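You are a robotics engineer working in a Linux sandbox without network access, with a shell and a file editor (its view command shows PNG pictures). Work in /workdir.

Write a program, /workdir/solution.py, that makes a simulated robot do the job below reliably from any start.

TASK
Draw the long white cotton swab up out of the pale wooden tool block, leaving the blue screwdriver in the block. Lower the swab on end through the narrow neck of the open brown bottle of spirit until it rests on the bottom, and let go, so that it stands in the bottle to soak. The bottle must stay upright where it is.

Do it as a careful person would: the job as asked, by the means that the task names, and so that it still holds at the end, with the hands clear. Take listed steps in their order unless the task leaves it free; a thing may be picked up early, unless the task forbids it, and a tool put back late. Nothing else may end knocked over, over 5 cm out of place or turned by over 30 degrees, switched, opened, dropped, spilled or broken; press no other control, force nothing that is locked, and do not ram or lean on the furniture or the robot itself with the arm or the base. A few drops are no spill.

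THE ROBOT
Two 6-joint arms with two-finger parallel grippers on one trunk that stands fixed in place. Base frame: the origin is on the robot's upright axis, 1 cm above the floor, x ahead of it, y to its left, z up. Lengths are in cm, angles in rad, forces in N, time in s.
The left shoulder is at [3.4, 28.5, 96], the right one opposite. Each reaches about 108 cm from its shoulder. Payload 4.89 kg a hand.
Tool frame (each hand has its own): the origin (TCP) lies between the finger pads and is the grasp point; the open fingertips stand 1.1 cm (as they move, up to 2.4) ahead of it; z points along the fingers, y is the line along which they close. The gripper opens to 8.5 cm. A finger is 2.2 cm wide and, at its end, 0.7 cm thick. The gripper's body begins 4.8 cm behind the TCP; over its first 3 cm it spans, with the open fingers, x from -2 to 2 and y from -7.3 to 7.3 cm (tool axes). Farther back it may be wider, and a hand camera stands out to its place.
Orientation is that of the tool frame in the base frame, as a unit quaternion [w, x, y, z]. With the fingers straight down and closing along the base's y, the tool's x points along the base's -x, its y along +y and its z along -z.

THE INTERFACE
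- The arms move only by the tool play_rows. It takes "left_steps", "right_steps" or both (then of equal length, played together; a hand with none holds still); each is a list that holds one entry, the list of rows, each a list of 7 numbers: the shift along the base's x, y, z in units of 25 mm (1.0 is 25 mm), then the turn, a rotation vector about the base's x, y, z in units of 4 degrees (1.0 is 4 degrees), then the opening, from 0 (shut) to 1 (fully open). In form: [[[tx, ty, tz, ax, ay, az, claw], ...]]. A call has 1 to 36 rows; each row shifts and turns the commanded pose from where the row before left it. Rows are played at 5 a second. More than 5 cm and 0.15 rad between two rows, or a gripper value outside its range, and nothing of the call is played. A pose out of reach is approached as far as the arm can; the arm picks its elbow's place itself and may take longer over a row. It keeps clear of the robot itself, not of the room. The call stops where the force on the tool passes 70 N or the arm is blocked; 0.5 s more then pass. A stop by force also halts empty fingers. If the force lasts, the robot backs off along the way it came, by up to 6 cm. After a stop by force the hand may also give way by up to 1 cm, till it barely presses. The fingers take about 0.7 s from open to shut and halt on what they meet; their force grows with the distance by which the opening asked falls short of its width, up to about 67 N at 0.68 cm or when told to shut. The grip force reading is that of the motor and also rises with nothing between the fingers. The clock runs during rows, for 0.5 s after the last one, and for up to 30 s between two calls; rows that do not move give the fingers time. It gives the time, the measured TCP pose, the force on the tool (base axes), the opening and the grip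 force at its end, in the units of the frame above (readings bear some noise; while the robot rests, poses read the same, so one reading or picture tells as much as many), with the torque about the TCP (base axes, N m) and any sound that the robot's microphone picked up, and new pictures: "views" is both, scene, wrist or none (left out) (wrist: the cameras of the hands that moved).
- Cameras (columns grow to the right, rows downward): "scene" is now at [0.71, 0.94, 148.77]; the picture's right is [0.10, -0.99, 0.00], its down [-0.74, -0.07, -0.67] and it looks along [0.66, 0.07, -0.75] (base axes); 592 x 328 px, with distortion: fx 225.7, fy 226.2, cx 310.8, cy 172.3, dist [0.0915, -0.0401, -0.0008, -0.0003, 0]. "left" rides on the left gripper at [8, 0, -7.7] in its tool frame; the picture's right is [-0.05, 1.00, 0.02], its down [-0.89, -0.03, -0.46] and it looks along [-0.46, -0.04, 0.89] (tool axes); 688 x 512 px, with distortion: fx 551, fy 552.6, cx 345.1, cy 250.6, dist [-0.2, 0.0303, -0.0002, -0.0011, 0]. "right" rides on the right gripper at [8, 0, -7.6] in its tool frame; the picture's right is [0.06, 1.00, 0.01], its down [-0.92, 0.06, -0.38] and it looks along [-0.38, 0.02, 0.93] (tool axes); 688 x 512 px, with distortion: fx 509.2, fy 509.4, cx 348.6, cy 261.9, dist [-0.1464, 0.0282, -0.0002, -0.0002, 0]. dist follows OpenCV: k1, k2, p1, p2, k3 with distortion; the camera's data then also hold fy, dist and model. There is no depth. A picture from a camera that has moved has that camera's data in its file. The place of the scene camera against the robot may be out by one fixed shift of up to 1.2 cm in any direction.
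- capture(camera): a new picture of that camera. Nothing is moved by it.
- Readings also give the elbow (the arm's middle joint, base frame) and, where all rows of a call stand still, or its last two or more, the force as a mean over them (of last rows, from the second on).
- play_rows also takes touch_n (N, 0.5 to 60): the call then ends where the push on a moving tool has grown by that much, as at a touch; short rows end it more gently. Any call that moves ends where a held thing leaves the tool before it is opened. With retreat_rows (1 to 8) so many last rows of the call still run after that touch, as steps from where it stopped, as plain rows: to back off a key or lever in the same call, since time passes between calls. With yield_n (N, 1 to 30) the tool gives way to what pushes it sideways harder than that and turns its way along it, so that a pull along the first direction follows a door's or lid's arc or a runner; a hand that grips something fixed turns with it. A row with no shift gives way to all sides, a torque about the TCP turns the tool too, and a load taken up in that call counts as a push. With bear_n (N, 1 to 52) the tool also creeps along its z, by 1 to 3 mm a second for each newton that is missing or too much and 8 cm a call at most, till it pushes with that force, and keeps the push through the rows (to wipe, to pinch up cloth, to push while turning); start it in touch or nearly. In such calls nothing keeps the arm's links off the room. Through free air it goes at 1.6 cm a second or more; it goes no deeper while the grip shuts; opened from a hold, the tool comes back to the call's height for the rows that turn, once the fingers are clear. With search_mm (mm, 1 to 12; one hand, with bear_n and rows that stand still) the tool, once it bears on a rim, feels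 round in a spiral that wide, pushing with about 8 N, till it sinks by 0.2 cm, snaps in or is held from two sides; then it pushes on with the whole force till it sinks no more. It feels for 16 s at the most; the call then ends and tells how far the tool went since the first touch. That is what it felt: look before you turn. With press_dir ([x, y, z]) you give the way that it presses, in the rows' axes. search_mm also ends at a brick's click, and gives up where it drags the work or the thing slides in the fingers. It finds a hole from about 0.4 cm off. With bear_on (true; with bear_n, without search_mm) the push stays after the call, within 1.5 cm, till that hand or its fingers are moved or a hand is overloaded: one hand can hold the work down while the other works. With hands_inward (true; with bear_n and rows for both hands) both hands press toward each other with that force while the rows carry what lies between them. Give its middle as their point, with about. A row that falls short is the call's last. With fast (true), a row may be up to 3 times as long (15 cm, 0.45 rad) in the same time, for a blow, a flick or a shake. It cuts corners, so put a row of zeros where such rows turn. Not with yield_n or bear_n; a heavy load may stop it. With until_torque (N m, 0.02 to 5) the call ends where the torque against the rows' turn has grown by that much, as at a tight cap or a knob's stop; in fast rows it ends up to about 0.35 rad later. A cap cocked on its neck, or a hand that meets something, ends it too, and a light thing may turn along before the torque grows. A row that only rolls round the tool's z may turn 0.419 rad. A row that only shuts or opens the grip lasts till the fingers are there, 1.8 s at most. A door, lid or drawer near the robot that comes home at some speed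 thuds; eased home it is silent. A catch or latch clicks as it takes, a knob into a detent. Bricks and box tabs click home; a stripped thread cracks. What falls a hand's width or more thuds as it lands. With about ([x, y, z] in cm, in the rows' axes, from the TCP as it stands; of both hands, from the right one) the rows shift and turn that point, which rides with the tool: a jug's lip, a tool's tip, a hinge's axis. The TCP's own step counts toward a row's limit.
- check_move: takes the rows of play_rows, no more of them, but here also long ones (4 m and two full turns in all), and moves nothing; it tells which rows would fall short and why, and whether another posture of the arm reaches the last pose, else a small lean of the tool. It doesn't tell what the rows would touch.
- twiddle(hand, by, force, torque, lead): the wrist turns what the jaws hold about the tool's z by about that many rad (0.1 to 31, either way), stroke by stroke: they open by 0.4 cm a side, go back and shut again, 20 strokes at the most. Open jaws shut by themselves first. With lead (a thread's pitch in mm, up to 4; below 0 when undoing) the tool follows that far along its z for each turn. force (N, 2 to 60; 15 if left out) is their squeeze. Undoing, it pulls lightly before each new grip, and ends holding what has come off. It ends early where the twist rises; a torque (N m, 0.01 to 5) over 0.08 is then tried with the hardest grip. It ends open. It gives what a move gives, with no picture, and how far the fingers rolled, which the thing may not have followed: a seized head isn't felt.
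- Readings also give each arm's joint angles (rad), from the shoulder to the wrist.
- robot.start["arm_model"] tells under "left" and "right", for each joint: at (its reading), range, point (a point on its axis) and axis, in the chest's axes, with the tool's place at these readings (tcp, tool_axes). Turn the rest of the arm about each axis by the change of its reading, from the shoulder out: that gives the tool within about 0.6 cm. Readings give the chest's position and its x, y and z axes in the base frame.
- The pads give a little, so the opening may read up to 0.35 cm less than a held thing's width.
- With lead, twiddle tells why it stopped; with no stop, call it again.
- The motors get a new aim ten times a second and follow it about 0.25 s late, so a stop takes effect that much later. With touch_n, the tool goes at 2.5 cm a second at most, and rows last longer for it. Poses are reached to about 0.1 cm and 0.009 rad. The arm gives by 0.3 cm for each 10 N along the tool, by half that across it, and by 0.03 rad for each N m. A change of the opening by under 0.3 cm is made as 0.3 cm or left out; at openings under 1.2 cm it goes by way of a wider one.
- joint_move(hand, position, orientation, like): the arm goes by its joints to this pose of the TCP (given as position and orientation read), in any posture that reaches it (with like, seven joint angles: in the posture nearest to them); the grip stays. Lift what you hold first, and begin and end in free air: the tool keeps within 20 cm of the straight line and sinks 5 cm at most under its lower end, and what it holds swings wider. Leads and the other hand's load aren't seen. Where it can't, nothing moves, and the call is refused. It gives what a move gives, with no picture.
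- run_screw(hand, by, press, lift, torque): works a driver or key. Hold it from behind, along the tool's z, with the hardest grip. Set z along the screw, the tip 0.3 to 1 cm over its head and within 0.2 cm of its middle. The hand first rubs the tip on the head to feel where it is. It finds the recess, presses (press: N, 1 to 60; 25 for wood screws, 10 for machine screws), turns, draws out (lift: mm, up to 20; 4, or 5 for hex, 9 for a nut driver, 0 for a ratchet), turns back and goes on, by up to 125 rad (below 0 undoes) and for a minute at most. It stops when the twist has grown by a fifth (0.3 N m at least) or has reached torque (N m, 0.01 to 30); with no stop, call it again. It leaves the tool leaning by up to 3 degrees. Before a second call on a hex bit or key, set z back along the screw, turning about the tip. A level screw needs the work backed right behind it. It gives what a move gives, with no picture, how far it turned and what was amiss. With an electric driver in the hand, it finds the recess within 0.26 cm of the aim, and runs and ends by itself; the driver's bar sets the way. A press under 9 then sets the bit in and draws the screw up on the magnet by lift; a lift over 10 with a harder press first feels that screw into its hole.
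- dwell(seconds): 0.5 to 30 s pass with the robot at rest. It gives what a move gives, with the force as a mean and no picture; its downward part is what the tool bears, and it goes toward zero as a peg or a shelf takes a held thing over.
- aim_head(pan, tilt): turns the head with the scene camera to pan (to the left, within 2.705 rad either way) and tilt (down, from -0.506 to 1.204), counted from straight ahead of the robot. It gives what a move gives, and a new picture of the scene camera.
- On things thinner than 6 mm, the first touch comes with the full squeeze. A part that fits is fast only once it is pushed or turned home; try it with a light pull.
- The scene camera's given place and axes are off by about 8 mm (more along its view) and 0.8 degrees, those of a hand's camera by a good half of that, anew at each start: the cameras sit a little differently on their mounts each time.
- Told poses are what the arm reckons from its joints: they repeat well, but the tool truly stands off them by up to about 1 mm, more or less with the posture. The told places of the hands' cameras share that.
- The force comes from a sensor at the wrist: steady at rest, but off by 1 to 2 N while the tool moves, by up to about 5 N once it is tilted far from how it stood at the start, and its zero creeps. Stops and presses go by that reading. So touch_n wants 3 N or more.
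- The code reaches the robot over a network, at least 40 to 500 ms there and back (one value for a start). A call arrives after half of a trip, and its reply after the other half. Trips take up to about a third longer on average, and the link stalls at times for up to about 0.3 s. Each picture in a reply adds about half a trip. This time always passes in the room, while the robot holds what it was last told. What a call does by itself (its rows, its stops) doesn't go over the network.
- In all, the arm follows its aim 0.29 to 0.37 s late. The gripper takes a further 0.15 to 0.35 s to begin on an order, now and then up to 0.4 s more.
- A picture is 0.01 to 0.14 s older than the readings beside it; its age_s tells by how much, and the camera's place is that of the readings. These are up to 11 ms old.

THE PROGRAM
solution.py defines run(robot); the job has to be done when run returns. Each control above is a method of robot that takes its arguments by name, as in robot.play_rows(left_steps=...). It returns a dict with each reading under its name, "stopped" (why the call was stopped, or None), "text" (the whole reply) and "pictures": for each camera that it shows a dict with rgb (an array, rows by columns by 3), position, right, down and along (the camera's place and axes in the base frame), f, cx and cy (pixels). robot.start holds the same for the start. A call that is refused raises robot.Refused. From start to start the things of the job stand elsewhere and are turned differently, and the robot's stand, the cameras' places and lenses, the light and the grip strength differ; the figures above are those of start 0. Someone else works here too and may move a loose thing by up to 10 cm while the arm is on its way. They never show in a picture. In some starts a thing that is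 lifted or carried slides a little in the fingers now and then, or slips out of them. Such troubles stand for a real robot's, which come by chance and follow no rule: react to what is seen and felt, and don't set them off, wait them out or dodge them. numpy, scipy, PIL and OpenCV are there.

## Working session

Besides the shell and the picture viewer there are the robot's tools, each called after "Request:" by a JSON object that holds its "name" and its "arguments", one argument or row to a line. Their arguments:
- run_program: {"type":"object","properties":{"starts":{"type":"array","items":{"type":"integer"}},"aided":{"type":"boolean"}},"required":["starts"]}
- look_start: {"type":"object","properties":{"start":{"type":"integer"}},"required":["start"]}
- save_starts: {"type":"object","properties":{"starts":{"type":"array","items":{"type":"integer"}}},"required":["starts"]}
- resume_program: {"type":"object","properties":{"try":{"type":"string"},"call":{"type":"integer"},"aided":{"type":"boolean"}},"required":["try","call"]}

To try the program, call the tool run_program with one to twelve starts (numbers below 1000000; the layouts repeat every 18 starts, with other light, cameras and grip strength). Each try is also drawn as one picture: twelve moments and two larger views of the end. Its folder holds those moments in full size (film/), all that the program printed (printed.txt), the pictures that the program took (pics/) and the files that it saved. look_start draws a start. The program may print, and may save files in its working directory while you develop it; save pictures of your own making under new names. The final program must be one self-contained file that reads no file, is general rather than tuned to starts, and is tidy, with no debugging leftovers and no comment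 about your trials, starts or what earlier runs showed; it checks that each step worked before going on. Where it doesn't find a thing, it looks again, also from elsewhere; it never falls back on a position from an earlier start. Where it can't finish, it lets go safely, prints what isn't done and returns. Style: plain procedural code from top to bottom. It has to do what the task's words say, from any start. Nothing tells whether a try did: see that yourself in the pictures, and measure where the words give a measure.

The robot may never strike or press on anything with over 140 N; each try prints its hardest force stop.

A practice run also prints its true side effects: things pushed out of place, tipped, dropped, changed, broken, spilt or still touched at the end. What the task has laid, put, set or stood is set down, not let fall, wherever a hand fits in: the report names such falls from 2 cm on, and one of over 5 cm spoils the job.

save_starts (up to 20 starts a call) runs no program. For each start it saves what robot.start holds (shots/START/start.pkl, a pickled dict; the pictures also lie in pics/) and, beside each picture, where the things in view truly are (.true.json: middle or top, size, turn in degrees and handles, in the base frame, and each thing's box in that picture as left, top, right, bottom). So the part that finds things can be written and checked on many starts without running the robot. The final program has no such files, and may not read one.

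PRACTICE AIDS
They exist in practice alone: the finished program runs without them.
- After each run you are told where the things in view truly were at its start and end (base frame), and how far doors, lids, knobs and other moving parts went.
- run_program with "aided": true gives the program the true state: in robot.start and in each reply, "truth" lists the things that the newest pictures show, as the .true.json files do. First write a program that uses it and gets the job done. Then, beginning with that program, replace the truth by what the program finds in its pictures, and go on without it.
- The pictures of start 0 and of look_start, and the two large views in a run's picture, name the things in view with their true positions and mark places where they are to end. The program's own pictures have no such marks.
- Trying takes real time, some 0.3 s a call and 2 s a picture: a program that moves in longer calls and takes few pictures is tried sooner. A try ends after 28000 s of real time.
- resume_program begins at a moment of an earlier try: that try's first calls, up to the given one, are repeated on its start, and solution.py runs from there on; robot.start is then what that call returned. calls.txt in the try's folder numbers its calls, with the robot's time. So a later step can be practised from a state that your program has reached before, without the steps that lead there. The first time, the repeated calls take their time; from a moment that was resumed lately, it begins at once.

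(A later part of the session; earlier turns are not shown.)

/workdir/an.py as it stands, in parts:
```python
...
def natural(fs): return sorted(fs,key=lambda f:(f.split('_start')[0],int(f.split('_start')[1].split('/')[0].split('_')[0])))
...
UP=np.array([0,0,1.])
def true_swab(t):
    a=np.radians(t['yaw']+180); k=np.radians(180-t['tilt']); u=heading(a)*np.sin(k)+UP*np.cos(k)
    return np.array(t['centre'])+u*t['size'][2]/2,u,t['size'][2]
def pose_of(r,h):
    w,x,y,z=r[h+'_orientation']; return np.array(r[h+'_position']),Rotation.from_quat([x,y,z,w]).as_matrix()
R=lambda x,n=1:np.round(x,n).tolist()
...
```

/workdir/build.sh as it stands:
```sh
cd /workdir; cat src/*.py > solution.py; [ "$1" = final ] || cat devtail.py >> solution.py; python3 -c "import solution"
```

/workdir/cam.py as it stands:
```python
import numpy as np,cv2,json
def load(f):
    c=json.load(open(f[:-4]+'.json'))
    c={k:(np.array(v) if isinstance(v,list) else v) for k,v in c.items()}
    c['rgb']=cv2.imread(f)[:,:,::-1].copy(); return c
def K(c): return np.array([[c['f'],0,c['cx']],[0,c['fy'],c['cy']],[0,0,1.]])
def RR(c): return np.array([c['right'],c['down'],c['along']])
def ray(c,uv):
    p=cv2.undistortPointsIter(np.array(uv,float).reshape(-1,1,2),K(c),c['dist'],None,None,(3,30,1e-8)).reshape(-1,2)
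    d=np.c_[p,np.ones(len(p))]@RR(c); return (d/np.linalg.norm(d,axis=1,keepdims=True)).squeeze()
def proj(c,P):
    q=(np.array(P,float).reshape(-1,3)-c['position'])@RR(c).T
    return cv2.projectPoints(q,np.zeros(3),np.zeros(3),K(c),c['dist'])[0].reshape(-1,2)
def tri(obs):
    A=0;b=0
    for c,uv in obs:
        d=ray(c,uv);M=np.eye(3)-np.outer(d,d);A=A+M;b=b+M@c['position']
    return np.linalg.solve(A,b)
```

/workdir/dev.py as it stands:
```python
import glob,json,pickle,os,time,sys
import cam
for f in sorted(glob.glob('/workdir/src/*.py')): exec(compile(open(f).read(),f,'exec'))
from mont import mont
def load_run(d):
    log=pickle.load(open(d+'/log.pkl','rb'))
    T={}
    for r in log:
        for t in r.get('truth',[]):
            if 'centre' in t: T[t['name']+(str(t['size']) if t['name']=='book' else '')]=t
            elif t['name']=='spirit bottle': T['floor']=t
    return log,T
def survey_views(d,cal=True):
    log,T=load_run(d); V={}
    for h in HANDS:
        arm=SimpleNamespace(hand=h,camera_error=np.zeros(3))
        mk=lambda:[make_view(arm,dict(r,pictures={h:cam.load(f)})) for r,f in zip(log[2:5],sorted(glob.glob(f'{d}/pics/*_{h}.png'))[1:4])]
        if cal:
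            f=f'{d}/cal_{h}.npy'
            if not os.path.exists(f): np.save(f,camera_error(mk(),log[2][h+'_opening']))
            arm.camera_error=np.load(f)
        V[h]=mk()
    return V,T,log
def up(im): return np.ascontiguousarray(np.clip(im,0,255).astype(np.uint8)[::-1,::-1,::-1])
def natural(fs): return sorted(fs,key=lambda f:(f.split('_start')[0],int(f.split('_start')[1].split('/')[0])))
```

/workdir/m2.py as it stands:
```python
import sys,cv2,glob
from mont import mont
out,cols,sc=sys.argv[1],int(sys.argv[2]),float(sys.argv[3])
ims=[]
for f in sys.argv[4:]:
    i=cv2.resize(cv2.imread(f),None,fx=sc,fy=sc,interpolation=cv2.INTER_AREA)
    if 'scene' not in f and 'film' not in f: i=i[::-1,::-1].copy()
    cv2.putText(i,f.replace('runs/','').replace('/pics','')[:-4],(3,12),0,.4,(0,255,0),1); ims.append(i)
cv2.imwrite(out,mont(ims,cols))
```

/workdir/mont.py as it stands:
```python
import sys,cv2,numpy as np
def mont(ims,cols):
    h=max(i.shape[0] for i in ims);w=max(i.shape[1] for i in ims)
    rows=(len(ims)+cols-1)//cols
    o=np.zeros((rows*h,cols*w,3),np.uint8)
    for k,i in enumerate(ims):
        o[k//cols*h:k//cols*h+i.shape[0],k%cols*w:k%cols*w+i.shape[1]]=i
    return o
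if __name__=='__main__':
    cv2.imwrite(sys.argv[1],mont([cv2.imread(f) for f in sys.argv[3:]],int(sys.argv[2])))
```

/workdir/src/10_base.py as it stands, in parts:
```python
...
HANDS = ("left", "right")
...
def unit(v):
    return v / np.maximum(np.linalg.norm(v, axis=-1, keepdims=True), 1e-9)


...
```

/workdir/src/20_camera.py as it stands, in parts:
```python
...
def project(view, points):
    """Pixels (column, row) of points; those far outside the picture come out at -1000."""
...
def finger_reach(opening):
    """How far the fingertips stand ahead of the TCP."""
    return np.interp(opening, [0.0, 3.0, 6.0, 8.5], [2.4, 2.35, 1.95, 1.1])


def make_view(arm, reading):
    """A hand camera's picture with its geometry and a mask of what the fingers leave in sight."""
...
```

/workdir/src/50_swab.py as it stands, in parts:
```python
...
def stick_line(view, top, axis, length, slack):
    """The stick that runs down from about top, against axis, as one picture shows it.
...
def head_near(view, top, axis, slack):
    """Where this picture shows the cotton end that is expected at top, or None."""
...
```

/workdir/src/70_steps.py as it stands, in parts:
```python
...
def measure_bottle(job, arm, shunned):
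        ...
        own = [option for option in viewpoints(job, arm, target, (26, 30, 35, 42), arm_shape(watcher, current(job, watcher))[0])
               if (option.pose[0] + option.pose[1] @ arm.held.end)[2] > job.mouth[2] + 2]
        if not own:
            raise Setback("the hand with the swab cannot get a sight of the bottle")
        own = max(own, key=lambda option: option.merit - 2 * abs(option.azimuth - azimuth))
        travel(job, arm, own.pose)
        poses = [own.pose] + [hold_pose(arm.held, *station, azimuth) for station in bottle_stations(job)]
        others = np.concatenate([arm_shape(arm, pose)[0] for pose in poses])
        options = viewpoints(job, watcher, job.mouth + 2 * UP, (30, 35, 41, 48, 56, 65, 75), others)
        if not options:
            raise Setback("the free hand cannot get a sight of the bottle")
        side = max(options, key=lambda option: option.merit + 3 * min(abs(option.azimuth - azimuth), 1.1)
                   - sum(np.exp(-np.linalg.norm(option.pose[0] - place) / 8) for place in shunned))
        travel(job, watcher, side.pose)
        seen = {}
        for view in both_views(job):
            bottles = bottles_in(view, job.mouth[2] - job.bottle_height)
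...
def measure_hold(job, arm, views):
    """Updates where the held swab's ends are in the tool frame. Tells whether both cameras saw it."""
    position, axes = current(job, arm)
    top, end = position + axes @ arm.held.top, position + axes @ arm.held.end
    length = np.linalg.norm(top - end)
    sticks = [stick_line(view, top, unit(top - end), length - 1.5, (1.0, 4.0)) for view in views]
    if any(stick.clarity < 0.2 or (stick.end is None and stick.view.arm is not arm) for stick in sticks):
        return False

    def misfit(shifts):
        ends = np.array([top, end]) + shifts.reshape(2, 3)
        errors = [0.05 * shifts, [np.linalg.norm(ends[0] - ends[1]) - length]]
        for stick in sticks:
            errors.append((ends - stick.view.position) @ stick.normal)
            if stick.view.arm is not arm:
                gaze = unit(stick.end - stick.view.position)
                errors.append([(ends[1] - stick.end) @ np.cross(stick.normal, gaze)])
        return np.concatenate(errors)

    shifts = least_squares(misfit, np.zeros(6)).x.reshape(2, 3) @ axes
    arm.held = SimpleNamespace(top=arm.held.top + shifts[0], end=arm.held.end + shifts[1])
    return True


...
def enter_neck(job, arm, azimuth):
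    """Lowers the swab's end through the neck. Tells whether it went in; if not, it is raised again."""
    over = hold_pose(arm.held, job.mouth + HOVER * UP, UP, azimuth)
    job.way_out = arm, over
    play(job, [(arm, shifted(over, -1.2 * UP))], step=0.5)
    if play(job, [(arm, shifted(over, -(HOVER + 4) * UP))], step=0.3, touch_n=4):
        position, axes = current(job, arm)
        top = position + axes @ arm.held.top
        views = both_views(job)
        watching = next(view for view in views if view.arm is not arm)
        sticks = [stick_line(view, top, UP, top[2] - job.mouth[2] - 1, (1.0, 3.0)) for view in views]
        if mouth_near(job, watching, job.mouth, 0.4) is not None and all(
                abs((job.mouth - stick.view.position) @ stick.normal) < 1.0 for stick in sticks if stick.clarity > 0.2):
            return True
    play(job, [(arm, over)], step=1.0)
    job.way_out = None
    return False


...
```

View /workdir/tmp/a.png

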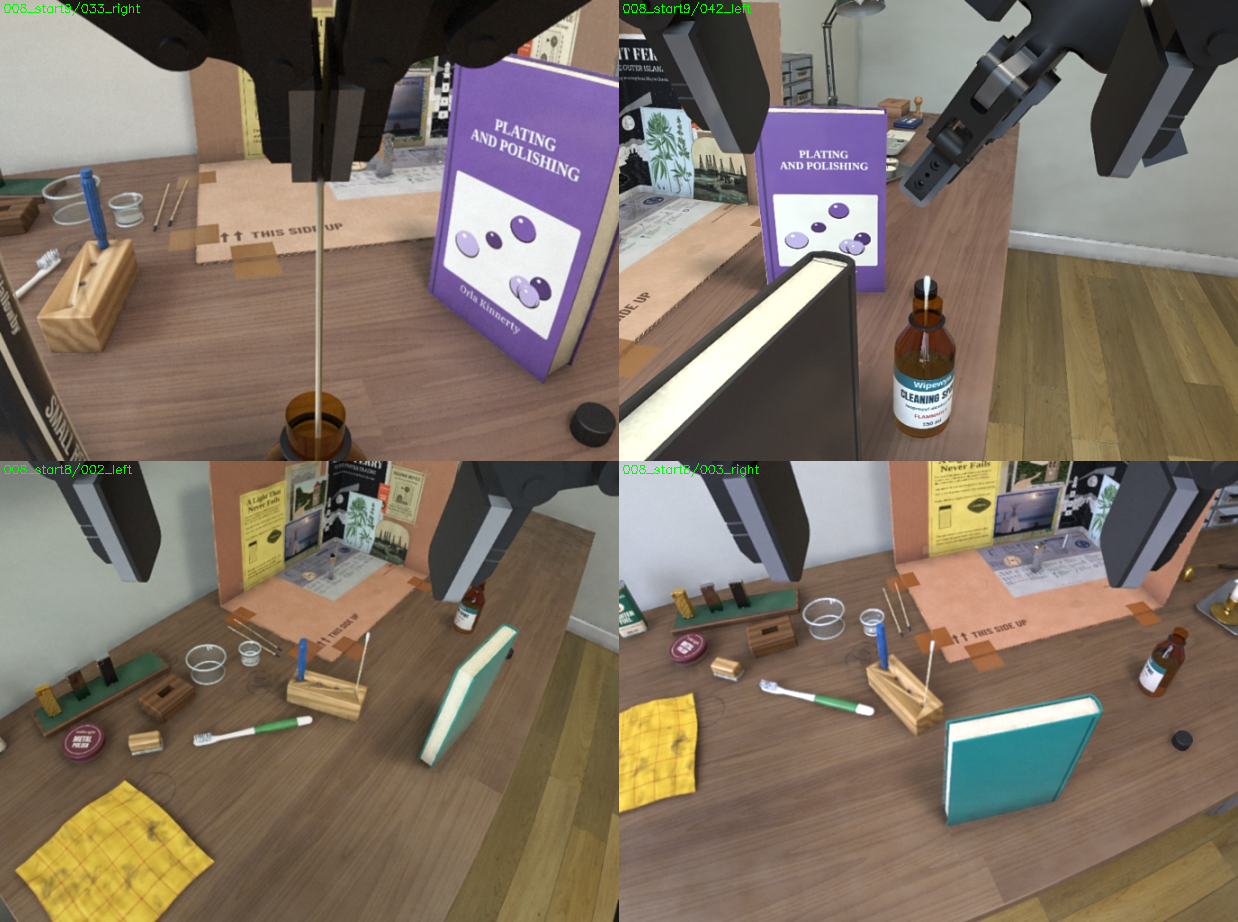

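```bash
cd /workdir && python3 - <<'E'
s=open('src/70_steps.py').read()
s=s.replace("sticks = [stick_line(view, top, unit(top - end), length - 1.5, (1.0, 4.0)) for view in views]",
"sticks = [stick_line(view, top, unit(top - end), length - 1.5, (0.25, 0.6) if view.arm is arm else (1.5, 4.0)) for view in views]")
s=s.replace("top[2] - job.mouth[2] - 1, (1.0, 3.0))","top[2] - job.mouth[2] - 1, (0.25, 0.6) if view.arm is arm else (1.0, 3.0))")
s=s.replace("(30, 35, 41, 48, 56, 65, 75)","(30, 35, 41, 48, 56, 65, 75, 85, 95)")
open('src/70_steps.py','w').write(s)
E
sh build.sh
```

```text
(no output)
```

Request:
{"name": "run_program", "arguments": {
  "starts": [8,10,11,12,13,14,15,16,17,18,19,20],
  "aided": true
}}

```text
start 8: the program ran to its end; ended at 67 s after 19 calls; force stops 0; side effects: swab is still touched; picture: runs/009_start8/film.png
truly, at the start (base frame, cm): cotton swab middle [70.5, -54.5, 88.0], turned 111.0 degrees; spirit bottle top [65.8, -94.0, 80.0], turned 132.0 degrees; book middle [53.4, -60.3, 89.9], turned -4.0 degrees
truly, at the end (base frame, cm): cotton swab middle [55.0, -87.8, 103.1], turned 115.0 degrees; spirit bottle top [65.8, -94.0, 80.0], turned 132.0 degrees; spirit bottle middle [65.8, -94.0, 86.2], turned 132.0 degrees; spirit bottle cap middle [54.0, -91.9, 80.4], turned -122.0 degrees; book middle [53.4, -60.3, 89.9], turned -4.0 degrees
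Setback: the free hand cannot get a sight of the bottle.

start 10: the program ran to its end; ended at 91 s after 31 calls; force stops 0; side effects: none; picture: runs/009_start10/film.png
truly, at the start (base frame, cm): cotton swab middle [85.8, 14.2, 77.4], turned 123.0 degrees; spirit bottle top [91.9, -12.3, 70.4], turned -105.0 degrees; book middle [67.6, 16.6, 80.0], turned -171.0 degrees; yellow polishing cloth middle [62.5, 46.3, 70.1], its own corners [[49.9, 45.4, 70.1], [62.9, 34.0, 70.1], [74.4, 47.0, 70.1], [61.5, 58.4, 70.1]], 100% lying open; toothbrush middle [82.4, 29.2, 70.8], turned 78.0 degrees; spirit bottle middle [91.9, -12.3, 75.8], turned -105.0 degrees; felt polishing block middle [79.4, 45.0, 71.2], turned -79.0 degrees; small screwdriver middle [92.8, 19.7, 76.0], turned -37.0 degrees; wooden tool block middle [89.1, 17.2, 71.8], turned -57.0 degrees
truly, at the end (base frame, cm): cotton swab middle [91.9, -12.3, 77.3], turned 88.0 degrees; spirit bottle top [91.9, -12.3, 70.4], turned -105.0 degrees; book middle [67.6, 16.6, 80.0], turned -171.0 degrees
truly, parts that move: chrome diamond lighter snuffer lid turns from 0 (shut) to 95 (open) degrees: -0 at the start, -0 to -0 on the way, -0 at the end; black enamel lighter snuffer lid turns from 0 (shut) to 95 (open) degrees: -0 at the start, -0 to -0 on the way, -0 at the end
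The swab stands in the bottle.

start 11: the program ran to its end; ended at 88 s after 31 calls; force stops 0; side effects: none; picture: runs/009_start11/film.png
truly, at the start (base frame, cm): cotton swab middle [84.1, 9.8, 77.6], turned 130.0 degrees; spirit bottle top [72.7, -12.0, 70.4], turned -57.0 degrees; toothbrush middle [85.5, 23.7, 70.8], turned 10.0 degrees; pen pot middle [67.4, 5.3, 74.7], turned 136.0 degrees; small screwdriver middle [90.5, 16.2, 76.2], turned -30.0 degrees; spirit bottle middle [72.7, -12.0, 76.0], turned -57.0 degrees; yellow polishing cloth middle [64.7, 43.8, 70.1], its own corners [[51.9, 44.4, 70.2], [63.7, 31.4, 70.1], [76.8, 43.1, 70.2], [65.1, 56.1, 70.2]], 100% lying open; felt polishing block middle [81.7, 41.2, 71.3], turned -50.0 degrees; wooden tool block middle [87.1, 13.3, 71.9], turned -50.0 degrees; filling cradle middle [90.9, 36.7, 71.3], turned -48.0 degrees; polish tin lid middle [87.4, 45.5, 71.8], turned -48.0 degrees; metal polish tin middle [87.4, 45.5, 71.0], turned -48.0 degrees; glass soaking dish middle [97.5, 30.7, 72.2], turned -48.0 degrees; glass spirit pot middle [101.1, 23.1, 71.4], turned -48.0 degrees; black enamel lighter middle [99.9, 45.2, 74.4], turned -55.0 degrees; ribbed steel lighter middle [96.9, 49.4, 74.4], turned -48.0 degrees
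truly, at the end (base frame, cm): cotton swab middle [72.9, -12.3, 77.5], turned 109.0 degrees; spirit bottle top [72.7, -12.0, 70.4], turned -57.0 degrees
The swab stands in the bottle.

start 12: the program ran to its end; ended at 165 s after 55 calls; force stops 0; side effects: none; picture: runs/009_start12/film.png
truly, at the start (base frame, cm): cotton swab middle [87.3, 1.5, 85.8], turned 147.0 degrees; spirit bottle top [93.4, -14.1, 78.0], turned -38.0 degrees; book middle [74.4, -10.1, 87.5], turned 112.0 degrees; yellow polishing cloth middle [65.3, 41.6, 77.6], its own corners [[51.4, 43.0, 77.7], [63.5, 28.0, 77.7], [78.5, 40.1, 77.7], [66.5, 55.0, 77.7]], 100% lying open; toothbrush middle [86.3, 16.6, 78.4], turned 20.0 degrees
truly, at the end (base frame, cm): cotton swab middle [93.6, -14.6, 85.7], turned 163.0 degrees; spirit bottle top [93.4, -14.1, 78.0], turned -38.0 degrees
truly, parts that move: chrome diamond lighter snuffer lid turns from 0 (shut) to 95 (open) degrees: -0 at the start, -0 to -0 on the way, -0 at the end; chrome diamond lighter roller turns from 0 (shut) to 360 (open) degrees: 0 at the start, 0 to 0 on the way, 0 at the end
Setback: the fingers missed the swab.
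The swab stands in the bottle.

start 13: the program ran to its end; ended at 101 s after 33 calls; force stops 0; side effects: none; picture: runs/009_start13/film.png
truly, at the start (base frame, cm): spirit bottle top [84.9, -5.8, 73.0], turned -145.0 degrees; book middle [74.5, 16.1, 83.3], turned 105.0 degrees; yellow polishing cloth middle [70.4, 43.7, 72.6], its own corners [[57.3, 44.1, 72.7], [69.5, 30.8, 72.7], [82.9, 43.1, 72.7], [70.7, 56.3, 72.7]], 100% lying open; felt polishing block middle [87.5, 40.9, 73.9], turned -75.0 degrees; spirit bottle middle [84.9, -5.8, 78.7], turned -145.0 degrees
truly, at the end (base frame, cm): cotton swab middle [85.0, -6.2, 80.2], turned 106.0 degrees; spirit bottle top [84.9, -5.8, 73.0], turned -145.0 degrees; book middle [74.5, 16.1, 83.3], turned 105.0 degrees
truly, parts that move: black enamel lighter snuffer lid turns from 0 (shut) to 95 (open) degrees: -0 at the start, -0 to -0 on the way, -0 at the end
The swab stands in the bottle.

start 14: the program ran to its end; ended at 94 s after 32 calls; force stops 0; side effects: none; picture: runs/009_start14/film.png
truly, at the start (base frame, cm): cotton swab middle [88.0, 6.6, 90.6], turned 128.0 degrees; spirit bottle top [85.3, -29.1, 82.4], turned 114.0 degrees; spirit bottle middle [85.3, -29.1, 88.7], turned 114.0 degrees; yellow polishing cloth middle [65.9, 47.2, 82.0], its own corners [[51.3, 48.1, 82.1], [64.5, 32.9, 82.0], [79.8, 46.1, 82.1], [66.6, 61.3, 82.0]], 100% lying open
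truly, at the end (base frame, cm): cotton swab middle [85.0, -29.5, 90.4], turned 106.0 degrees; spirit bottle top [85.3, -29.1, 82.4], turned 114.0 degrees
The swab stands in the bottle.

start 15: the program ran to its end; ended at 96 s after 32 calls; force stops 0; side effects: none; picture: runs/009_start15/film.png
truly, at the start (base frame, cm): cotton swab middle [85.8, 2.4, 78.4], turned 119.0 degrees; spirit bottle top [75.8, -17.5, 71.2], turned 94.0 degrees; spirit bottle middle [75.8, -17.5, 76.8], turned 94.0 degrees; yellow polishing cloth middle [66.8, 37.9, 70.9], its own corners [[54.0, 39.2, 70.9], [65.2, 25.4, 70.9], [79.1, 36.6, 70.9], [67.9, 50.4, 70.9]], 100% lying open; pen pot middle [80.1, 21.4, 75.6], turned 33.0 degrees; felt polishing block middle [83.4, 34.4, 72.1], turned 2.0 degrees; toothbrush middle [85.0, 14.6, 71.6], turned 35.0 degrees; book middle [97.4, -18.7, 81.8], turned 36.0 degrees
truly, at the end (base frame, cm): cotton swab middle [75.7, -17.8, 78.3], turned 109.0 degrees; spirit bottle top [75.8, -17.5, 71.2], turned 94.0 degrees; magnifying glass middle [94.1, 42.5, 122.3], turned -39.0 degrees
The swab stands in the bottle.

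start 16: the program ran to its end; ended at 93 s after 36 calls; force stops 0; side effects: none; picture: runs/009_start16/film.png
truly, at the start (base frame, cm): cotton swab middle [90.7, 21.9, 86.5], turned 135.0 degrees; spirit bottle top [92.5, -8.0, 78.6], turned -149.0 degrees; yellow polishing cloth middle [62.7, 56.5, 78.3], its own corners [[48.7, 54.8, 78.3], [63.9, 42.8, 78.3], [76.0, 58.0, 78.3], [60.8, 69.9, 78.3]], 100% lying open; toothbrush middle [86.9, 36.6, 79.1], turned 51.0 degrees; felt polishing block middle [82.5, 56.7, 79.5], turned -33.0 degrees; small screwdriver middle [97.2, 29.5, 84.9], turned -25.0 degrees; wooden tool block middle [93.7, 26.0, 80.2], turned -45.0 degrees
truly, at the end (base frame, cm): cotton swab middle [92.7, -7.7, 86.3], turned 115.0 degrees; spirit bottle top [92.5, -8.0, 78.6], turned -149.0 degrees
The swab stands in the bottle.

start 17: the program ran to its end; ended at 107 s after 34 calls; force stops 0; side effects: none; picture: runs/009_start17/film.png
truly, at the start (base frame, cm): cotton swab middle [92.6, 23.8, 77.9], turned 126.0 degrees; spirit bottle top [98.4, 12.1, 70.8], turned 13.0 degrees; book middle [68.3, 25.4, 80.8], turned -83.0 degrees; yellow polishing cloth middle [67.2, 54.3, 70.5], its own corners [[54.6, 52.7, 70.5], [68.4, 41.9, 70.5], [79.3, 55.7, 70.5], [65.5, 66.5, 70.5]], 100% lying open; felt polishing block middle [83.7, 54.8, 71.7], turned -44.0 degrees; toothbrush middle [90.4, 33.9, 71.2], turned 52.0 degrees; filling cradle middle [92.2, 51.2, 71.6], turned -19.0 degrees; small screwdriver middle [99.4, 29.7, 76.5], turned -34.0 degrees; polish tin lid middle [88.0, 61.0, 72.0], turned -49.0 degrees; magnifying glass middle [92.3, 64.5, 121.1], turned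 -26.0 degrees; wooden tool block middle [95.8, 27.0, 72.3], turned -54.0 degrees; metal polish tin middle [88.0, 61.0, 71.3], turned -49.0 degrees
truly, at the end (base frame, cm): cotton swab middle [98.6, 12.5, 77.8], turned 145.0 degrees; spirit bottle top [98.4, 12.1, 70.8], turned 13.0 degrees; book middle [68.3, 25.4, 80.8], turned -83.0 degrees
truly, parts that move: chrome diamond lighter snuffer lid turns from 0 (shut) to 95 (open) degrees: -0 at the start, -0 to -0 on the way, -0 at the end; chrome diamond lighter roller turns from 0 (shut) to 360 (open) degrees: 0 at the start, 0 to 0 on the way, 0 at the end
The swab stands in the bottle.

start 18: the program ran to its end; ended at 98 s after 35 calls; force stops 0; side effects: none; picture: runs/009_start18/film.png
truly, at the start (base frame, cm): cotton swab middle [90.5, 4.5, 85.4], turned 126.0 degrees; spirit bottle top [84.0, -14.1, 77.5], turned -106.0 degrees; spirit bottle middle [84.0, -14.1, 83.6], turned -106.0 degrees; yellow polishing cloth middle [66.9, 43.0, 77.2], its own corners [[52.9, 43.4, 77.2], [66.1, 29.3, 77.2], [80.3, 42.5, 77.2], [67.1, 56.6, 77.2]], 100% lying open; toothbrush middle [86.5, 13.9, 78.0], turned 60.0 degrees
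truly, at the end (base frame, cm): cotton swab middle [83.9, -14.5, 85.2], turned 116.0 degrees; spirit bottle top [84.0, -14.1, 77.5], turned -106.0 degrees
The swab stands in the bottle.

start 19: the program ran to its end; ended at 92 s after 31 calls; force stops 0; side effects: none; picture: runs/009_start19/film.png
truly, at the start (base frame, cm): spirit bottle top [77.8, -15.5, 73.3], turned -53.0 degrees; yellow polishing cloth middle [72.5, 41.0, 73.0], its own corners [[59.6, 42.1, 73.0], [71.0, 28.3, 73.0], [84.9, 39.8, 73.0], [73.4, 53.5, 73.0]], 100% lying open; spirit bottle middle [77.8, -15.5, 78.9], turned -53.0 degrees; toothbrush middle [90.3, 15.9, 73.7], turned 37.0 degrees; felt polishing block middle [90.1, 38.4, 74.2], turned -56.0 degrees; filling cradle middle [95.6, 27.8, 74.2], turned -23.0 degrees; wooden tool block middle [94.4, 7.2, 74.8], turned -63.0 degrees; small screwdriver middle [98.5, 9.2, 79.2], turned -43.0 degrees
truly, at the end (base frame, cm): cotton swab middle [78.2, -15.7, 80.5], turned 104.0 degrees; spirit bottle top [77.8, -15.5, 73.3], turned -53.0 degrees
The swab stands in the bottle.

start 20: the program ran to its end; ended at 87 s after 32 calls; force stops 0; side effects: none; picture: runs/009_start20/film.png
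truly, at the start (base frame, cm): cotton swab middle [88.5, -0.5, 79.3], turned 131.0 degrees; spirit bottle top [74.8, -4.8, 72.1], turned -31.0 degrees; book middle [84.7, -21.6, 81.3], turned -171.0 degrees; spirit bottle middle [74.8, -4.8, 77.7], turned -31.0 degrees; yellow polishing cloth middle [69.0, 36.1, 71.8], its own corners [[56.2, 37.4, 71.8], [67.3, 23.6, 71.8], [81.2, 34.6, 71.8], [70.2, 48.4, 71.8]], 100% lying open; spirit bottle cap middle [93.9, -38.2, 72.4], turned -52.0 degrees; toothbrush middle [83.7, 12.7, 72.4], turned 2.0 degrees; felt polishing block middle [85.7, 32.2, 72.9], turned -71.0 degrees; polish tin lid middle [89.7, 39.9, 73.3], turned -13.0 degrees; wooden tool block middle [91.4, 3.0, 73.6], turned -49.0 degrees; metal polish tin middle [89.7, 39.9, 72.5], turned -13.0 degrees; small screwdriver middle [94.8, 6.1, 77.9], turned -29.0 degrees; filling cradle middle [96.2, 28.5, 73.0], turned -57.0 degrees; magnifying glass middle [96.2, 40.3, 123.1], turned -40.0 degrees
truly, at the end (base frame, cm): cotton swab middle [74.8, -4.4, 79.2], turned 132.0 degrees; spirit bottle top [74.8, -4.8, 72.1], turned -31.0 degrees; magnifying glass middle [96.2, 40.3, 123.1], turned -40.0 degrees
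truly, parts that move: chrome diamond lighter snuffer lid turns from 0 (shut) to 95 (open) degrees: -0 at the start, -0 to -0 on the way, -0 at the end; black enamel lighter snuffer lid turns from 0 (shut) to 95 (open) degrees: -0 at the start, -0 to -0 on the way, -0 at the end
The swab stands in the bottle.
```

```bash
cd /workdir && python3 an.py 009 | sed 's/The swab stands in the bottle/OK/'; cat > tl.py <<'E'
import sys,pickle,numpy as np
from an import *
L=pickle.load(open(f'runs/{sys.argv[1]}/log.pkl','rb'))
for i in range(int(sys.argv[2]),min(int(sys.argv[3])+1,len(L))):
    r=L[i]; s=[t for t in r.get('truth',[]) if t['name']=='cotton swab'] if r.get('pics') else []
    h=sys.argv[4]
    e=''
    if s:
        top,u,l=true_swab(s[0]); p,A=pose_of(r,h); e=f"top{R(top)} t{s[0]['tilt']} tool{R((top-p)@A)}{R((top-l*u-p)@A)}"
    print(i,r['clock'],(r.get('in') or [''])[-1],r[h+'_position'],r[h+'_opening'],r[h+'_grip_force'],r[h+'_ft_force'],'STOP' if r['stopped'] else '',e)
E
grep plan_grip runs/009_start12/notes.txt | cut -c1-60; python3 tl.py 009_start12 8 24 left
```

```text
009_start8 t=67 n=20 merit=7.16 arm=right sw[-0.0,0.2,0.3] 0° | Setback: the free hand cannot get a sight of the bottle.
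009_start10 t=90 n=32 merit=6.80 arm=right sw[-0.1,-0.0,0.3] 0° mo[0.1,-0.0,-0.0] hov[0.1,0.0]t180 ez-0.0 F[0.2] tilt[35] | OK.
009_start11 t=88 n=32 merit=7.90 arm=left sw[-0.0,-0.0,0.1] 1° mo[0.0,-0.2,-0.1] hov[0.1,-0.3]t179 ez-0.0 F[1.0] tilt[19] | OK.
009_start12 t=165 n=56 merit=4.86 arm=right sw[-1.3,0.1,1.0] 7° sw[0.0,0.8,0.2] 6° mo[0.0,-0.0,0.2] hov[0.0,-0.1]t178 ez0.2 hov[0.1,-0.1]t180 ez0.2 F[0.8] tilt[26] | Setback: the fingers missed the swab. / OK.
009_start13 t=100 n=34 merit=6.70 arm=right sw[-0.0,-0.1,0.4] 0° mo[0.2,0.1,-0.1] hov[0.2,0.3]t179 ez-0.4 F[1.9] tilt[34] | OK.
009_start14 t=94 n=33 merit=6.36 arm=right sw[-0.0,-0.0,0.6] 0° mo[-0.0,0.0,0.1] hov[0.0,0.0]t179 ez-0.1 F[2.5] tilt[36] | OK.
009_start15 t=96 n=33 merit=7.55 arm=right sw[0.0,0.0,0.6] 0° mo[0.2,0.1,-0.0] hov[0.2,0.1]t180 ez-0.2 F[1.5] tilt[30] | OK.
009_start16 t=93 n=37 merit=6.17 arm=left sw[0.0,0.0,0.0] 0° mo[-0.2,0.0,0.2] hov[-0.4,0.1]t179 ez-0.1 hov[-0.1,-0.1]t180 ez-0.2 F[1.6] tilt[40] | OK.
009_start17 t=107 n=35 merit=6.80 arm=left sw[0.0,0.2,0.0] 1° mo[0.2,0.2,-0.3] hov[0.1,0.2]t179 ez-0.3 hov[0.1,0.0]t179 ez-0.3 F[1.2] tilt[31] | OK.
009_start18 t=98 n=36 merit=6.68 arm=right sw[0.0,0.2,0.3] 0° mo[-0.1,0.3,0.3] hov[-0.2,0.2]t180 ez0.1 hov[0.0,0.3]t180 ez-0.0 F[0.0] tilt[35] | OK.
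009_start19 t=92 n=32 merit=7.31 arm=left sw[-0.1,0.0,0.2] 1° mo[-0.1,-0.0,-0.1] hov[-0.1,0.1]t179 ez-0.1 F[0.6] tilt[36] | OK.
009_start20 t=87 n=33 merit=7.36 arm=right sw[0.0,0.0,0.1] 0° mo[0.0,0.0,0.0] hov[-0.1,0.0]t180 ez-0.1 F[-0.1] tilt[30] | OK.
[5] plan_grip -> {merit=4.86 arm=right held={top=[-0.2, 0.0,
[10] plan_grip -> {merit=4.49 arm=right held={top=[-0.15, 0.
[19] plan_grip -> {merit=5.59 arm=right held={top=[-0.15, 0.
[27] plan_grip -> {merit=5.15 arm=right held={top=[-0.15, 0.
8 30.1 measure_swab [55.63, 27.41, 121.9] 8.51 0.0 [0.5, -0.1, -0.3]  top[88.2, 0.9, 93.4] t172 tool[-28.7, -25.6, 33.1][-24.6, -24.5, 47.9]
9 32.9 measure_swab [55.63, 27.42, 121.91] 8.51 0.1 [0.3, 0.0, 0.0]  top[88.2, 0.9, 93.4] t172 tool[-28.6, -25.7, 33.1][-24.5, -24.6, 47.9]
10 35.3 measure_swab [55.63, 27.41, 121.9] 8.51 0.1 [0.3, 0.0, -0.2]  top[88.2, 0.9, 93.4] t172 tool[-28.7, -25.6, 33.1][-24.6, -24.5, 47.9]
11 38.0 take_swab [55.63, 27.41, 121.91] 8.51 0.0 [0.4, -0.1, 0.1]  top[88.2, 0.9, 93.4] t172 tool[-28.6, -25.7, 33.1][-24.5, -24.6, 47.9]
12 41.4 take_swab [55.62, 27.42, 121.91] 8.51 0.0 [0.3, 0.1, 0.0]  
13 43.7 take_swab [55.63, 27.42, 121.9] 8.51 0.2 [0.5, 0.0, -0.1]  
14 46.1  [55.63, 27.42, 121.9] 8.51 0.0 [0.3, 0.3, -0.2]  
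15 48.2  [55.63, 27.42, 121.9] 8.51 0.1 [0.5, 0.0, 0.0]  
16 52.2 survey [55.62, 27.41, 121.91] 8.51 0.0 [0.3, 0.1, -0.1]  top[88.8, 1.3, 93.4] t170 tool[-29.3, -25.3, 33.2][-24.8, -23.8, 47.9]
17 54.7 survey [61.19, 11.02, 124.96] 8.51 0.1 [0.2, 0.1, -0.7]  top[88.8, 1.3, 93.4] t170 tool[-18.1, 1.1, 39.1][-10.9, 1.7, 52.7]
18 56.7 survey [62.87, 14.68, 124.88] 8.51 0.1 [0.4, -0.6, -0.7]  top[88.8, 1.3, 93.4] t170 tool[-17.7, -3.1, 39.0][-10.4, -2.7, 52.6]
19 59.0 survey [58.32, 12.33, 122.4] 8.51 0.0 [0.8, -0.3, -0.6]  top[88.8, 1.3, 93.4] t170 tool[-21.4, 1.3, 37.9][-14.1, 1.8, 51.4]
20 69.1 take_swab [55.73, 27.65, 122.51] 8.51 0.2 [0.5, -0.3, -0.1]  
21 71.3 measure_swab [55.74, 27.67, 122.51] 8.51 0.0 [0.0, -0.4, -0.2]  
22 74.7 measure_swab [55.75, 27.66, 122.51] 8.51 0.1 [0.2, -0.1, -0.4]  top[88.8, 1.3, 93.4] t170 tool[-29.0, -25.7, 33.8][-24.5, -24.2, 48.4]
23 77.3 measure_swab [55.73, 27.68, 122.51] 8.51 0.0 [0.5, -0.1, -0.1]  
24 79.7 measure_swab [55.74, 27.68, 122.51] 8.51 0.1 [0.7, -0.2, -0.4]  top[88.8, 1.3, 93.4] t170 tool[-29.0, -25.7, 33.8][-24.6, -24.2, 48.4]
```

```bash
cd /workdir && grep -v bottles_in runs/009_start12/notes.txt | cut -c1-150 | head -38; python3 -c "
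import pickle,numpy as np
L=pickle.load(open('runs/009_start12/log.pkl','rb'))
for i in (7,8,9,10,22,23,24,25,26,27): print(i,{k:np.round(v).tolist() for k,v in L[i]['pics'].items()})
"; python3 m2.py tmp/a.png 3 0.66 $(ls runs/009_start12/pics/*right.png | sed -n '5,7p;12,14p')
```

```text
[5] camera_error -> [-0.17, -0.08, -0.11] 
[5] camera_error -> [-0.17, -0.06, -0.18] 
[5] standing_swab -> [88.11, 0.8, 93.79] 
[5] survey -> {top=[88.11, 0.8, 93.79] axis=[0.0, 0.0, 1.0]} ([93.48, -14.33, 90.66], 12.72, 77.94)
[5] plan_grip -> {merit=4.86 arm=right held={top=[-0.2, 0.0, 0.88] end=[7.42, 0.0, 14.09]}} 
[7] head_near -> [86.88, 1.33, 93.91] 
[7] stick_line -> {view=view:right clarity=0.64 top=[87.02, 1.29, 94.21] end=[86.93, 1.32, 83.11]} 
[8] head_near -> [88.04, 0.91, 93.66] 
[8] stick_line -> {view=view:right clarity=0.99 top=[88.04, 0.9, 93.66] end=None} 
[9] head_near -> [88.05, 0.9, 93.79] 
[9] stick_line -> {view=view:right clarity=0.79 top=[88.08, 0.84, 93.79] end=None} 
[9] swab_between -> ([87.2, 0.88, 94.4], [0.01, -0.08, 1.0], 0.49) 
[10] head_near -> [88.07, 0.87, 93.74] 
[10] stick_line -> {view=view:right clarity=0.99 top=[88.07, 0.87, 93.64] end=[88.01, 1.68, 82.54]} 
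[10] swab_between -> ([86.94, 0.98, 94.38], [-0.01, -0.06, 1.0], 0.20) 
[10] measure_swab -> {top=[86.94, 0.98, 94.38] axis=[-0.01, -0.06, 1.0]} 
[10] plan_grip -> {merit=4.49 arm=right held={top=[-0.15, 0.0, 0.86] end=[6.55, 0.0, 15.23]}} 
[11] head_near -> [87.01, 0.77, 94.4] 
[13] take_swab !! the fingers missed the swab
[19] standing_swab -> [88.96, 1.92, 93.6] 
[19] survey -> {top=[88.96, 1.92, 93.6] axis=[0.0, 0.0, 1.0]} ([93.02, -14.25, 91.12], 12.62, 78.50)
[19] plan_grip -> {merit=5.59 arm=right held={top=[-0.15, 0.0, 0.86] end=[5.97, 0.0, 14.0]}} 
[22] head_near -> [88.46, 0.47, 91.99] 
[22] stick_line -> {view=view:right clarity=0.63 top=[88.24, 0.56, 91.89] end=[86.31, 1.34, 82.19]} 
[24] head_near -> [88.97, 2.04, 93.59] 
[24] stick_line -> {view=view:right clarity=0.99 top=[88.98, 2.07, 93.49] end=None} 
[26] head_near -> [88.82, 2.11, 93.57] 
[26] stick_line -> {view=view:right clarity=0.94 top=[88.85, 2.05, 93.47] end=None} 
[26] swab_between -> ([88.88, 1.63, 92.76], [-0.23, -0.01, -0.97], 1.50) 
[27] head_near -> [88.74, 2.07, 93.59] 
[27] stick_line -> {view=view:right clarity=0.69 top=[88.79, 2.04, 93.59] end=None} 
[27] swab_between -> ([88.74, 1.58, 92.93], [-0.2, -0.01, -0.98], 1.54) 
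[27] swab_between -> ([88.42, 1.3, 93.28], [-0.24, -0.05, -0.97], 1.52) 
[27] swab_between -> ([88.83, 2.07, 93.54], [-0.15, -0.01, -0.99], 0.11) 
[27] measure_swab -> {top=[88.83, 2.07, 93.54] axis=[0.15, 0.01, 0.99]} 
[27] plan_grip -> {merit=5.15 arm=right held={top=[-0.15, 0.0, 0.86] end=[6.02, 0.0, 14.09]}} 
[28] head_near -> [88.94, 2.15, 93.63] 
[32] take_swab -> right 
7 {'right': [82.0, -14.0, 107.0]}
8 {'right': [68.0, 5.0, 107.0]}
9 {'right': [77.0, -5.0, 109.0]}
10 {'right': [63.0, -1.0, 110.0]}
22 {'right': [83.0, -13.0, 106.0]}
23 {}
24 {'right': [68.0, 6.0, 106.0]}
25 {}
26 {'right': [75.0, -5.0, 106.0]}
27 {'right': [79.0, -10.0, 106.0]}
```

View /workdir/tmp/a.png

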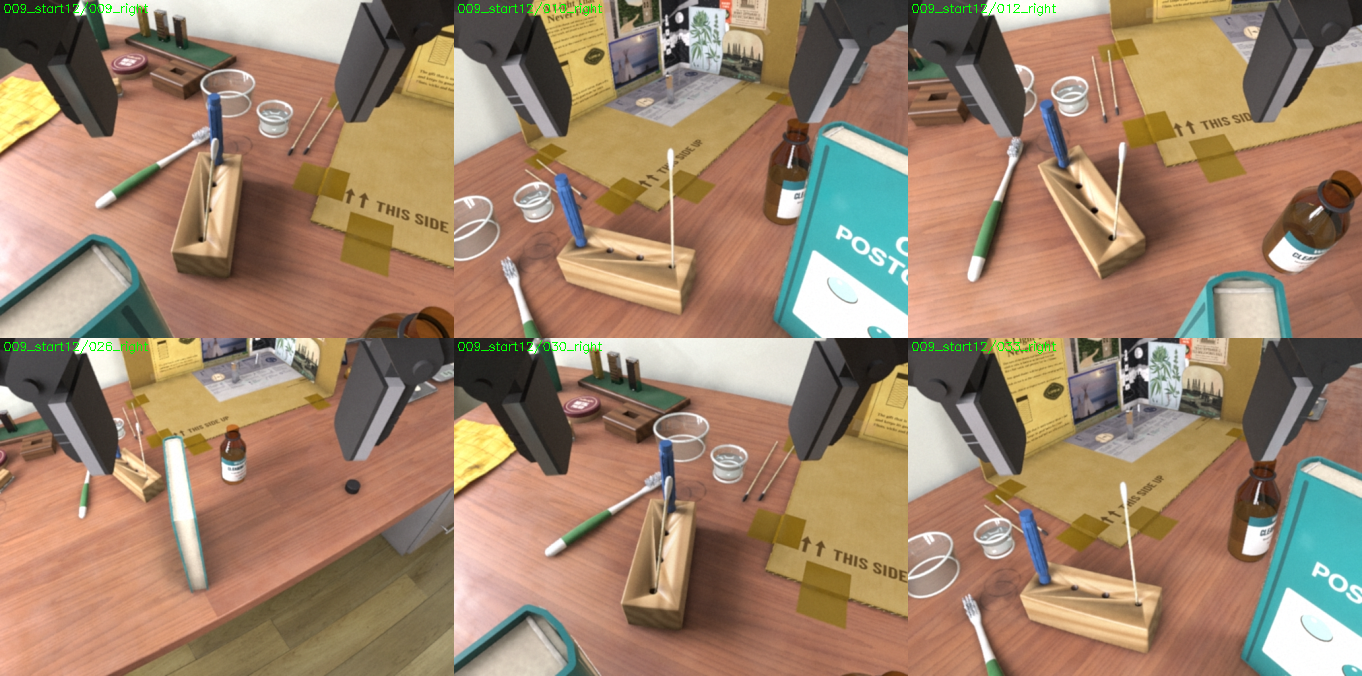

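```bash
cd /workdir && cat >> dev.py <<'E'
import re
from an import true_swab,R
def all_views(d):
    """[(call index, stack, view, truth dict)] for every hand picture of a run"""
    L=pickle.load(open(d+'/log.pkl','rb'))
    errs=[np.array(eval(l.split('->')[1])) for l in open(d+'/notes.txt') if 'camera_error' in l]
    arms={h:SimpleNamespace(hand=h,camera_error=e) for h,e in zip(HANDS,errs)}
    files={h:sorted(glob.glob(f'{d}/pics/*_{h}.png'))[1:] for h in HANDS}
    out=[];T={}
    for i,r in enumerate(L):
        for t in r.get('truth',[]) if (i==0 or r['pics']) else []:
            if 'centre' in t: T[t['name']]=t
        if i==0: continue
        for h in HANDS:
            if h in r['pics'] and files[h]:
                f=files[h].pop(0)
                out.append(SimpleNamespace(i=i,stack=r['in'],file=f,hand=h,r=r,T=dict(T),get=lambda r=r,h=h,f=f:make_view(arms[h],dict(r,pictures={h:cam.load(f)}))))
    return out
def runs(*ps): return natural(sum((glob.glob(f'/workdir/runs/{p}*') for p in ps),[]))
E
cat > t1.py <<'E'
from dev import *
for d in runs('007','008','009'):
    V=all_views(d); o=[]
    for v in V:
        if v.stack[-1]=='measure_swab' and len(o)<3:
            top,u,l=true_swab(v.T['cotton swab']); w=v.get()
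            h=head_near(w,top,u,0.9)
            if h is None: o.append('None'); continue
            s=stick_line(w,h,UP,10,(0.3,2.4))
            e=(s.top-top); g=unit(top-w.position); e=e-g*(e@g)
            o.append(f"{R((e@w.axes)[:2],2)}")
    n=[l for l in open(d+'/notes.txt') if '] survey ->' in l][0]
    H,tz=eval(n.split('} ')[1])[1:]; b=V[-1].T['spirit bottle']['foot_top_z']
    print(d[14:],w.arm.hand,w.arm.camera_error,' '.join(o),f'dtable {tz-b[0]:.2f} dH {H-b[1]+b[0]:.2f}')
E
python3 t1.py
```

```text
007_start0 left [-0.2   0.09 -0.02] [0.07, 0.06] [0.12, 0.08] [0.09, 0.09] dtable 0.63 dH -0.15
008_start1 left [-0.18  0.29 -0.07] [0.08, 0.11] [0.08, 0.1] [0.06, 0.12] dtable 0.05 dH -0.19
008_start2 right [-0.2   0.06 -0.02] [-0.01, 0.06] [-0.11, 0.04] [-0.05, 0.07] dtable -0.38 dH 0.00
008_start3 left [ 0.53  0.1  -0.17] [0.17, -0.06] [0.14, -0.09] [0.14, -0.08] dtable 0.01 dH -0.21
008_start4 right [0.17 0.14 0.13] [0.09, 0.04] [0.13, -0.26] [0.17, -0.11] dtable 0.01 dH -0.25
008_start5 right [ 0.3  -0.23  0.43] [0.14, 0.01] [0.08, 0.09] [0.11, 0.05] dtable 0.13 dH -0.14
008_start6 left [ 0.07 -0.11 -0.04] [-0.07, 0.02] [0.02, 0.0] [-0.01, -0.04] dtable -0.21 dH 0.02
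008_start7 left [ 0.05 -0.01 -0.12] [-0.08, 0.07] [-0.01, -0.01] [-0.01, 0.06] dtable 0.23 dH -0.12
008_start8 right [ 0.08 -0.11  0.2 ] [0.08, 0.19] [0.02, 0.05] [0.04, 0.15] dtable 0.08 dH -0.15
008_start9 right [ 0.35  0.34 -0.37] None [-0.14, 0.13] [-0.03, 0.07] dtable 0.30 dH -0.17
009_start8 right [ 0.17 -0.16  0.12] [0.19, 0.2] [0.12, 0.1] [0.14, 0.12] dtable 0.38 dH -0.32
009_start10 right [-0.38  0.02 -1.32] [-0.06, 0.16] [0.02, 0.19] [0.0, 0.19] dtable -0.16 dH -0.09
009_start11 left [-0.41 -0.13  0.38] [-0.05, 0.12] [0.01, 0.01] [-0.02, -0.01] dtable -0.08 dH -0.11
009_start12 right [-0.17 -0.06 -0.18] [0.06, 0.12] [-0.04, 0.07] [-0.01, 0.09] dtable 0.34 dH -0.18
009_start13 right [ 0.14 -0.24  0.03] [-0.1, 0.27] [-0.11, 0.25] [-0.1, 0.19] dtable -0.06 dH -0.04
009_start14 right [-0.16  0.39  0.56] [-0.02, 0.53] [0.03, 0.44] [0.06, 0.49] dtable 0.43 dH -0.02
009_start15 right [ 0.26 -0.12 -0.17] [0.06, 0.51] [-0.03, 0.5] [0.04, 0.53] dtable 0.19 dH -0.16
009_start16 left [0.26 0.29 0.74] [0.01, 0.05] [0.04, 0.03] [-0.0, 0.08] dtable 0.32 dH -0.28
009_start17 left [ 0.28 -0.52  0.08] [0.15, 0.04] [0.13, -0.1] [0.19, 0.01] dtable 0.35 dH -0.26
009_start18 right [-0.34  0.62  0.69] [0.16, 0.27] [0.16, 0.38] None dtable 0.67 dH -0.19
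009_start19 left [ 0.2  -0.51  0.68] [-0.08, 0.08] [-0.01, 0.15] [0.01, 0.19] dtable -0.06 dH -0.17
009_start20 right [0.16 0.09 0.82] [-0.09, 0.13] [-0.02, 0.1] [-0.0, 0.1] dtable -0.07 dH -0.06
```

```bash
cd /workdir && cat > t2.py <<'E'
from dev import *
ims=[]
for d in runs('009_start14','009_start15','009_start20'):
    V=[v for v in all_views(d) if v.hand=='right']
    for v in (V[0],[v for v in V if v.stack[-1]=='take_swab'][-1]):
        w=v.get(); op=v.r['right_opening']; p,A=w.pose
        im=w.rgb.astype(np.uint8).copy(); tip=finger_reach(op)
        for s in(-1,1):
            q=np.array([[1.1,s*(op/2+.12),tip-3.75],[1.1,s*(op/2+.12),tip-.3],[1.1,s*(op/2+.75),tip-.3],[1.1,s*(op/2+.75),tip-3.75]])
            q=np.concatenate([np.linspace(q[i],q[(i+1)%4],10) for i in range(4)])
            for x,y in project(w,p+q@A.T): cv2.circle(im,(int(round(x)),int(round(y))),1,(255,0,0),-1)
        ims.append(up(im)[:256]); print(op,R(A.T@(w.position-p),2),R(A.T@w.axes[:,2],2))
cv2.imwrite('tmp/a.png',mont(ims,2))
E
python3 t2.py
```

```text
8.51 [8.01, -0.22, -7.87] [-0.42, 0.02, 0.91]
3.43 [8.06, -0.21, -7.86] [-0.42, 0.02, 0.91]
8.53 [8.39, 0.27, -7.9] [-0.42, 0.06, 0.91]
3.4 [8.42, 0.28, -7.87] [-0.42, 0.06, 0.9]
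8.51 [7.24, 0.89, -7.23] [-0.49, 0.06, 0.87]
3.43 [7.23, 0.89, -7.25] [-0.49, 0.06, 0.87]
```

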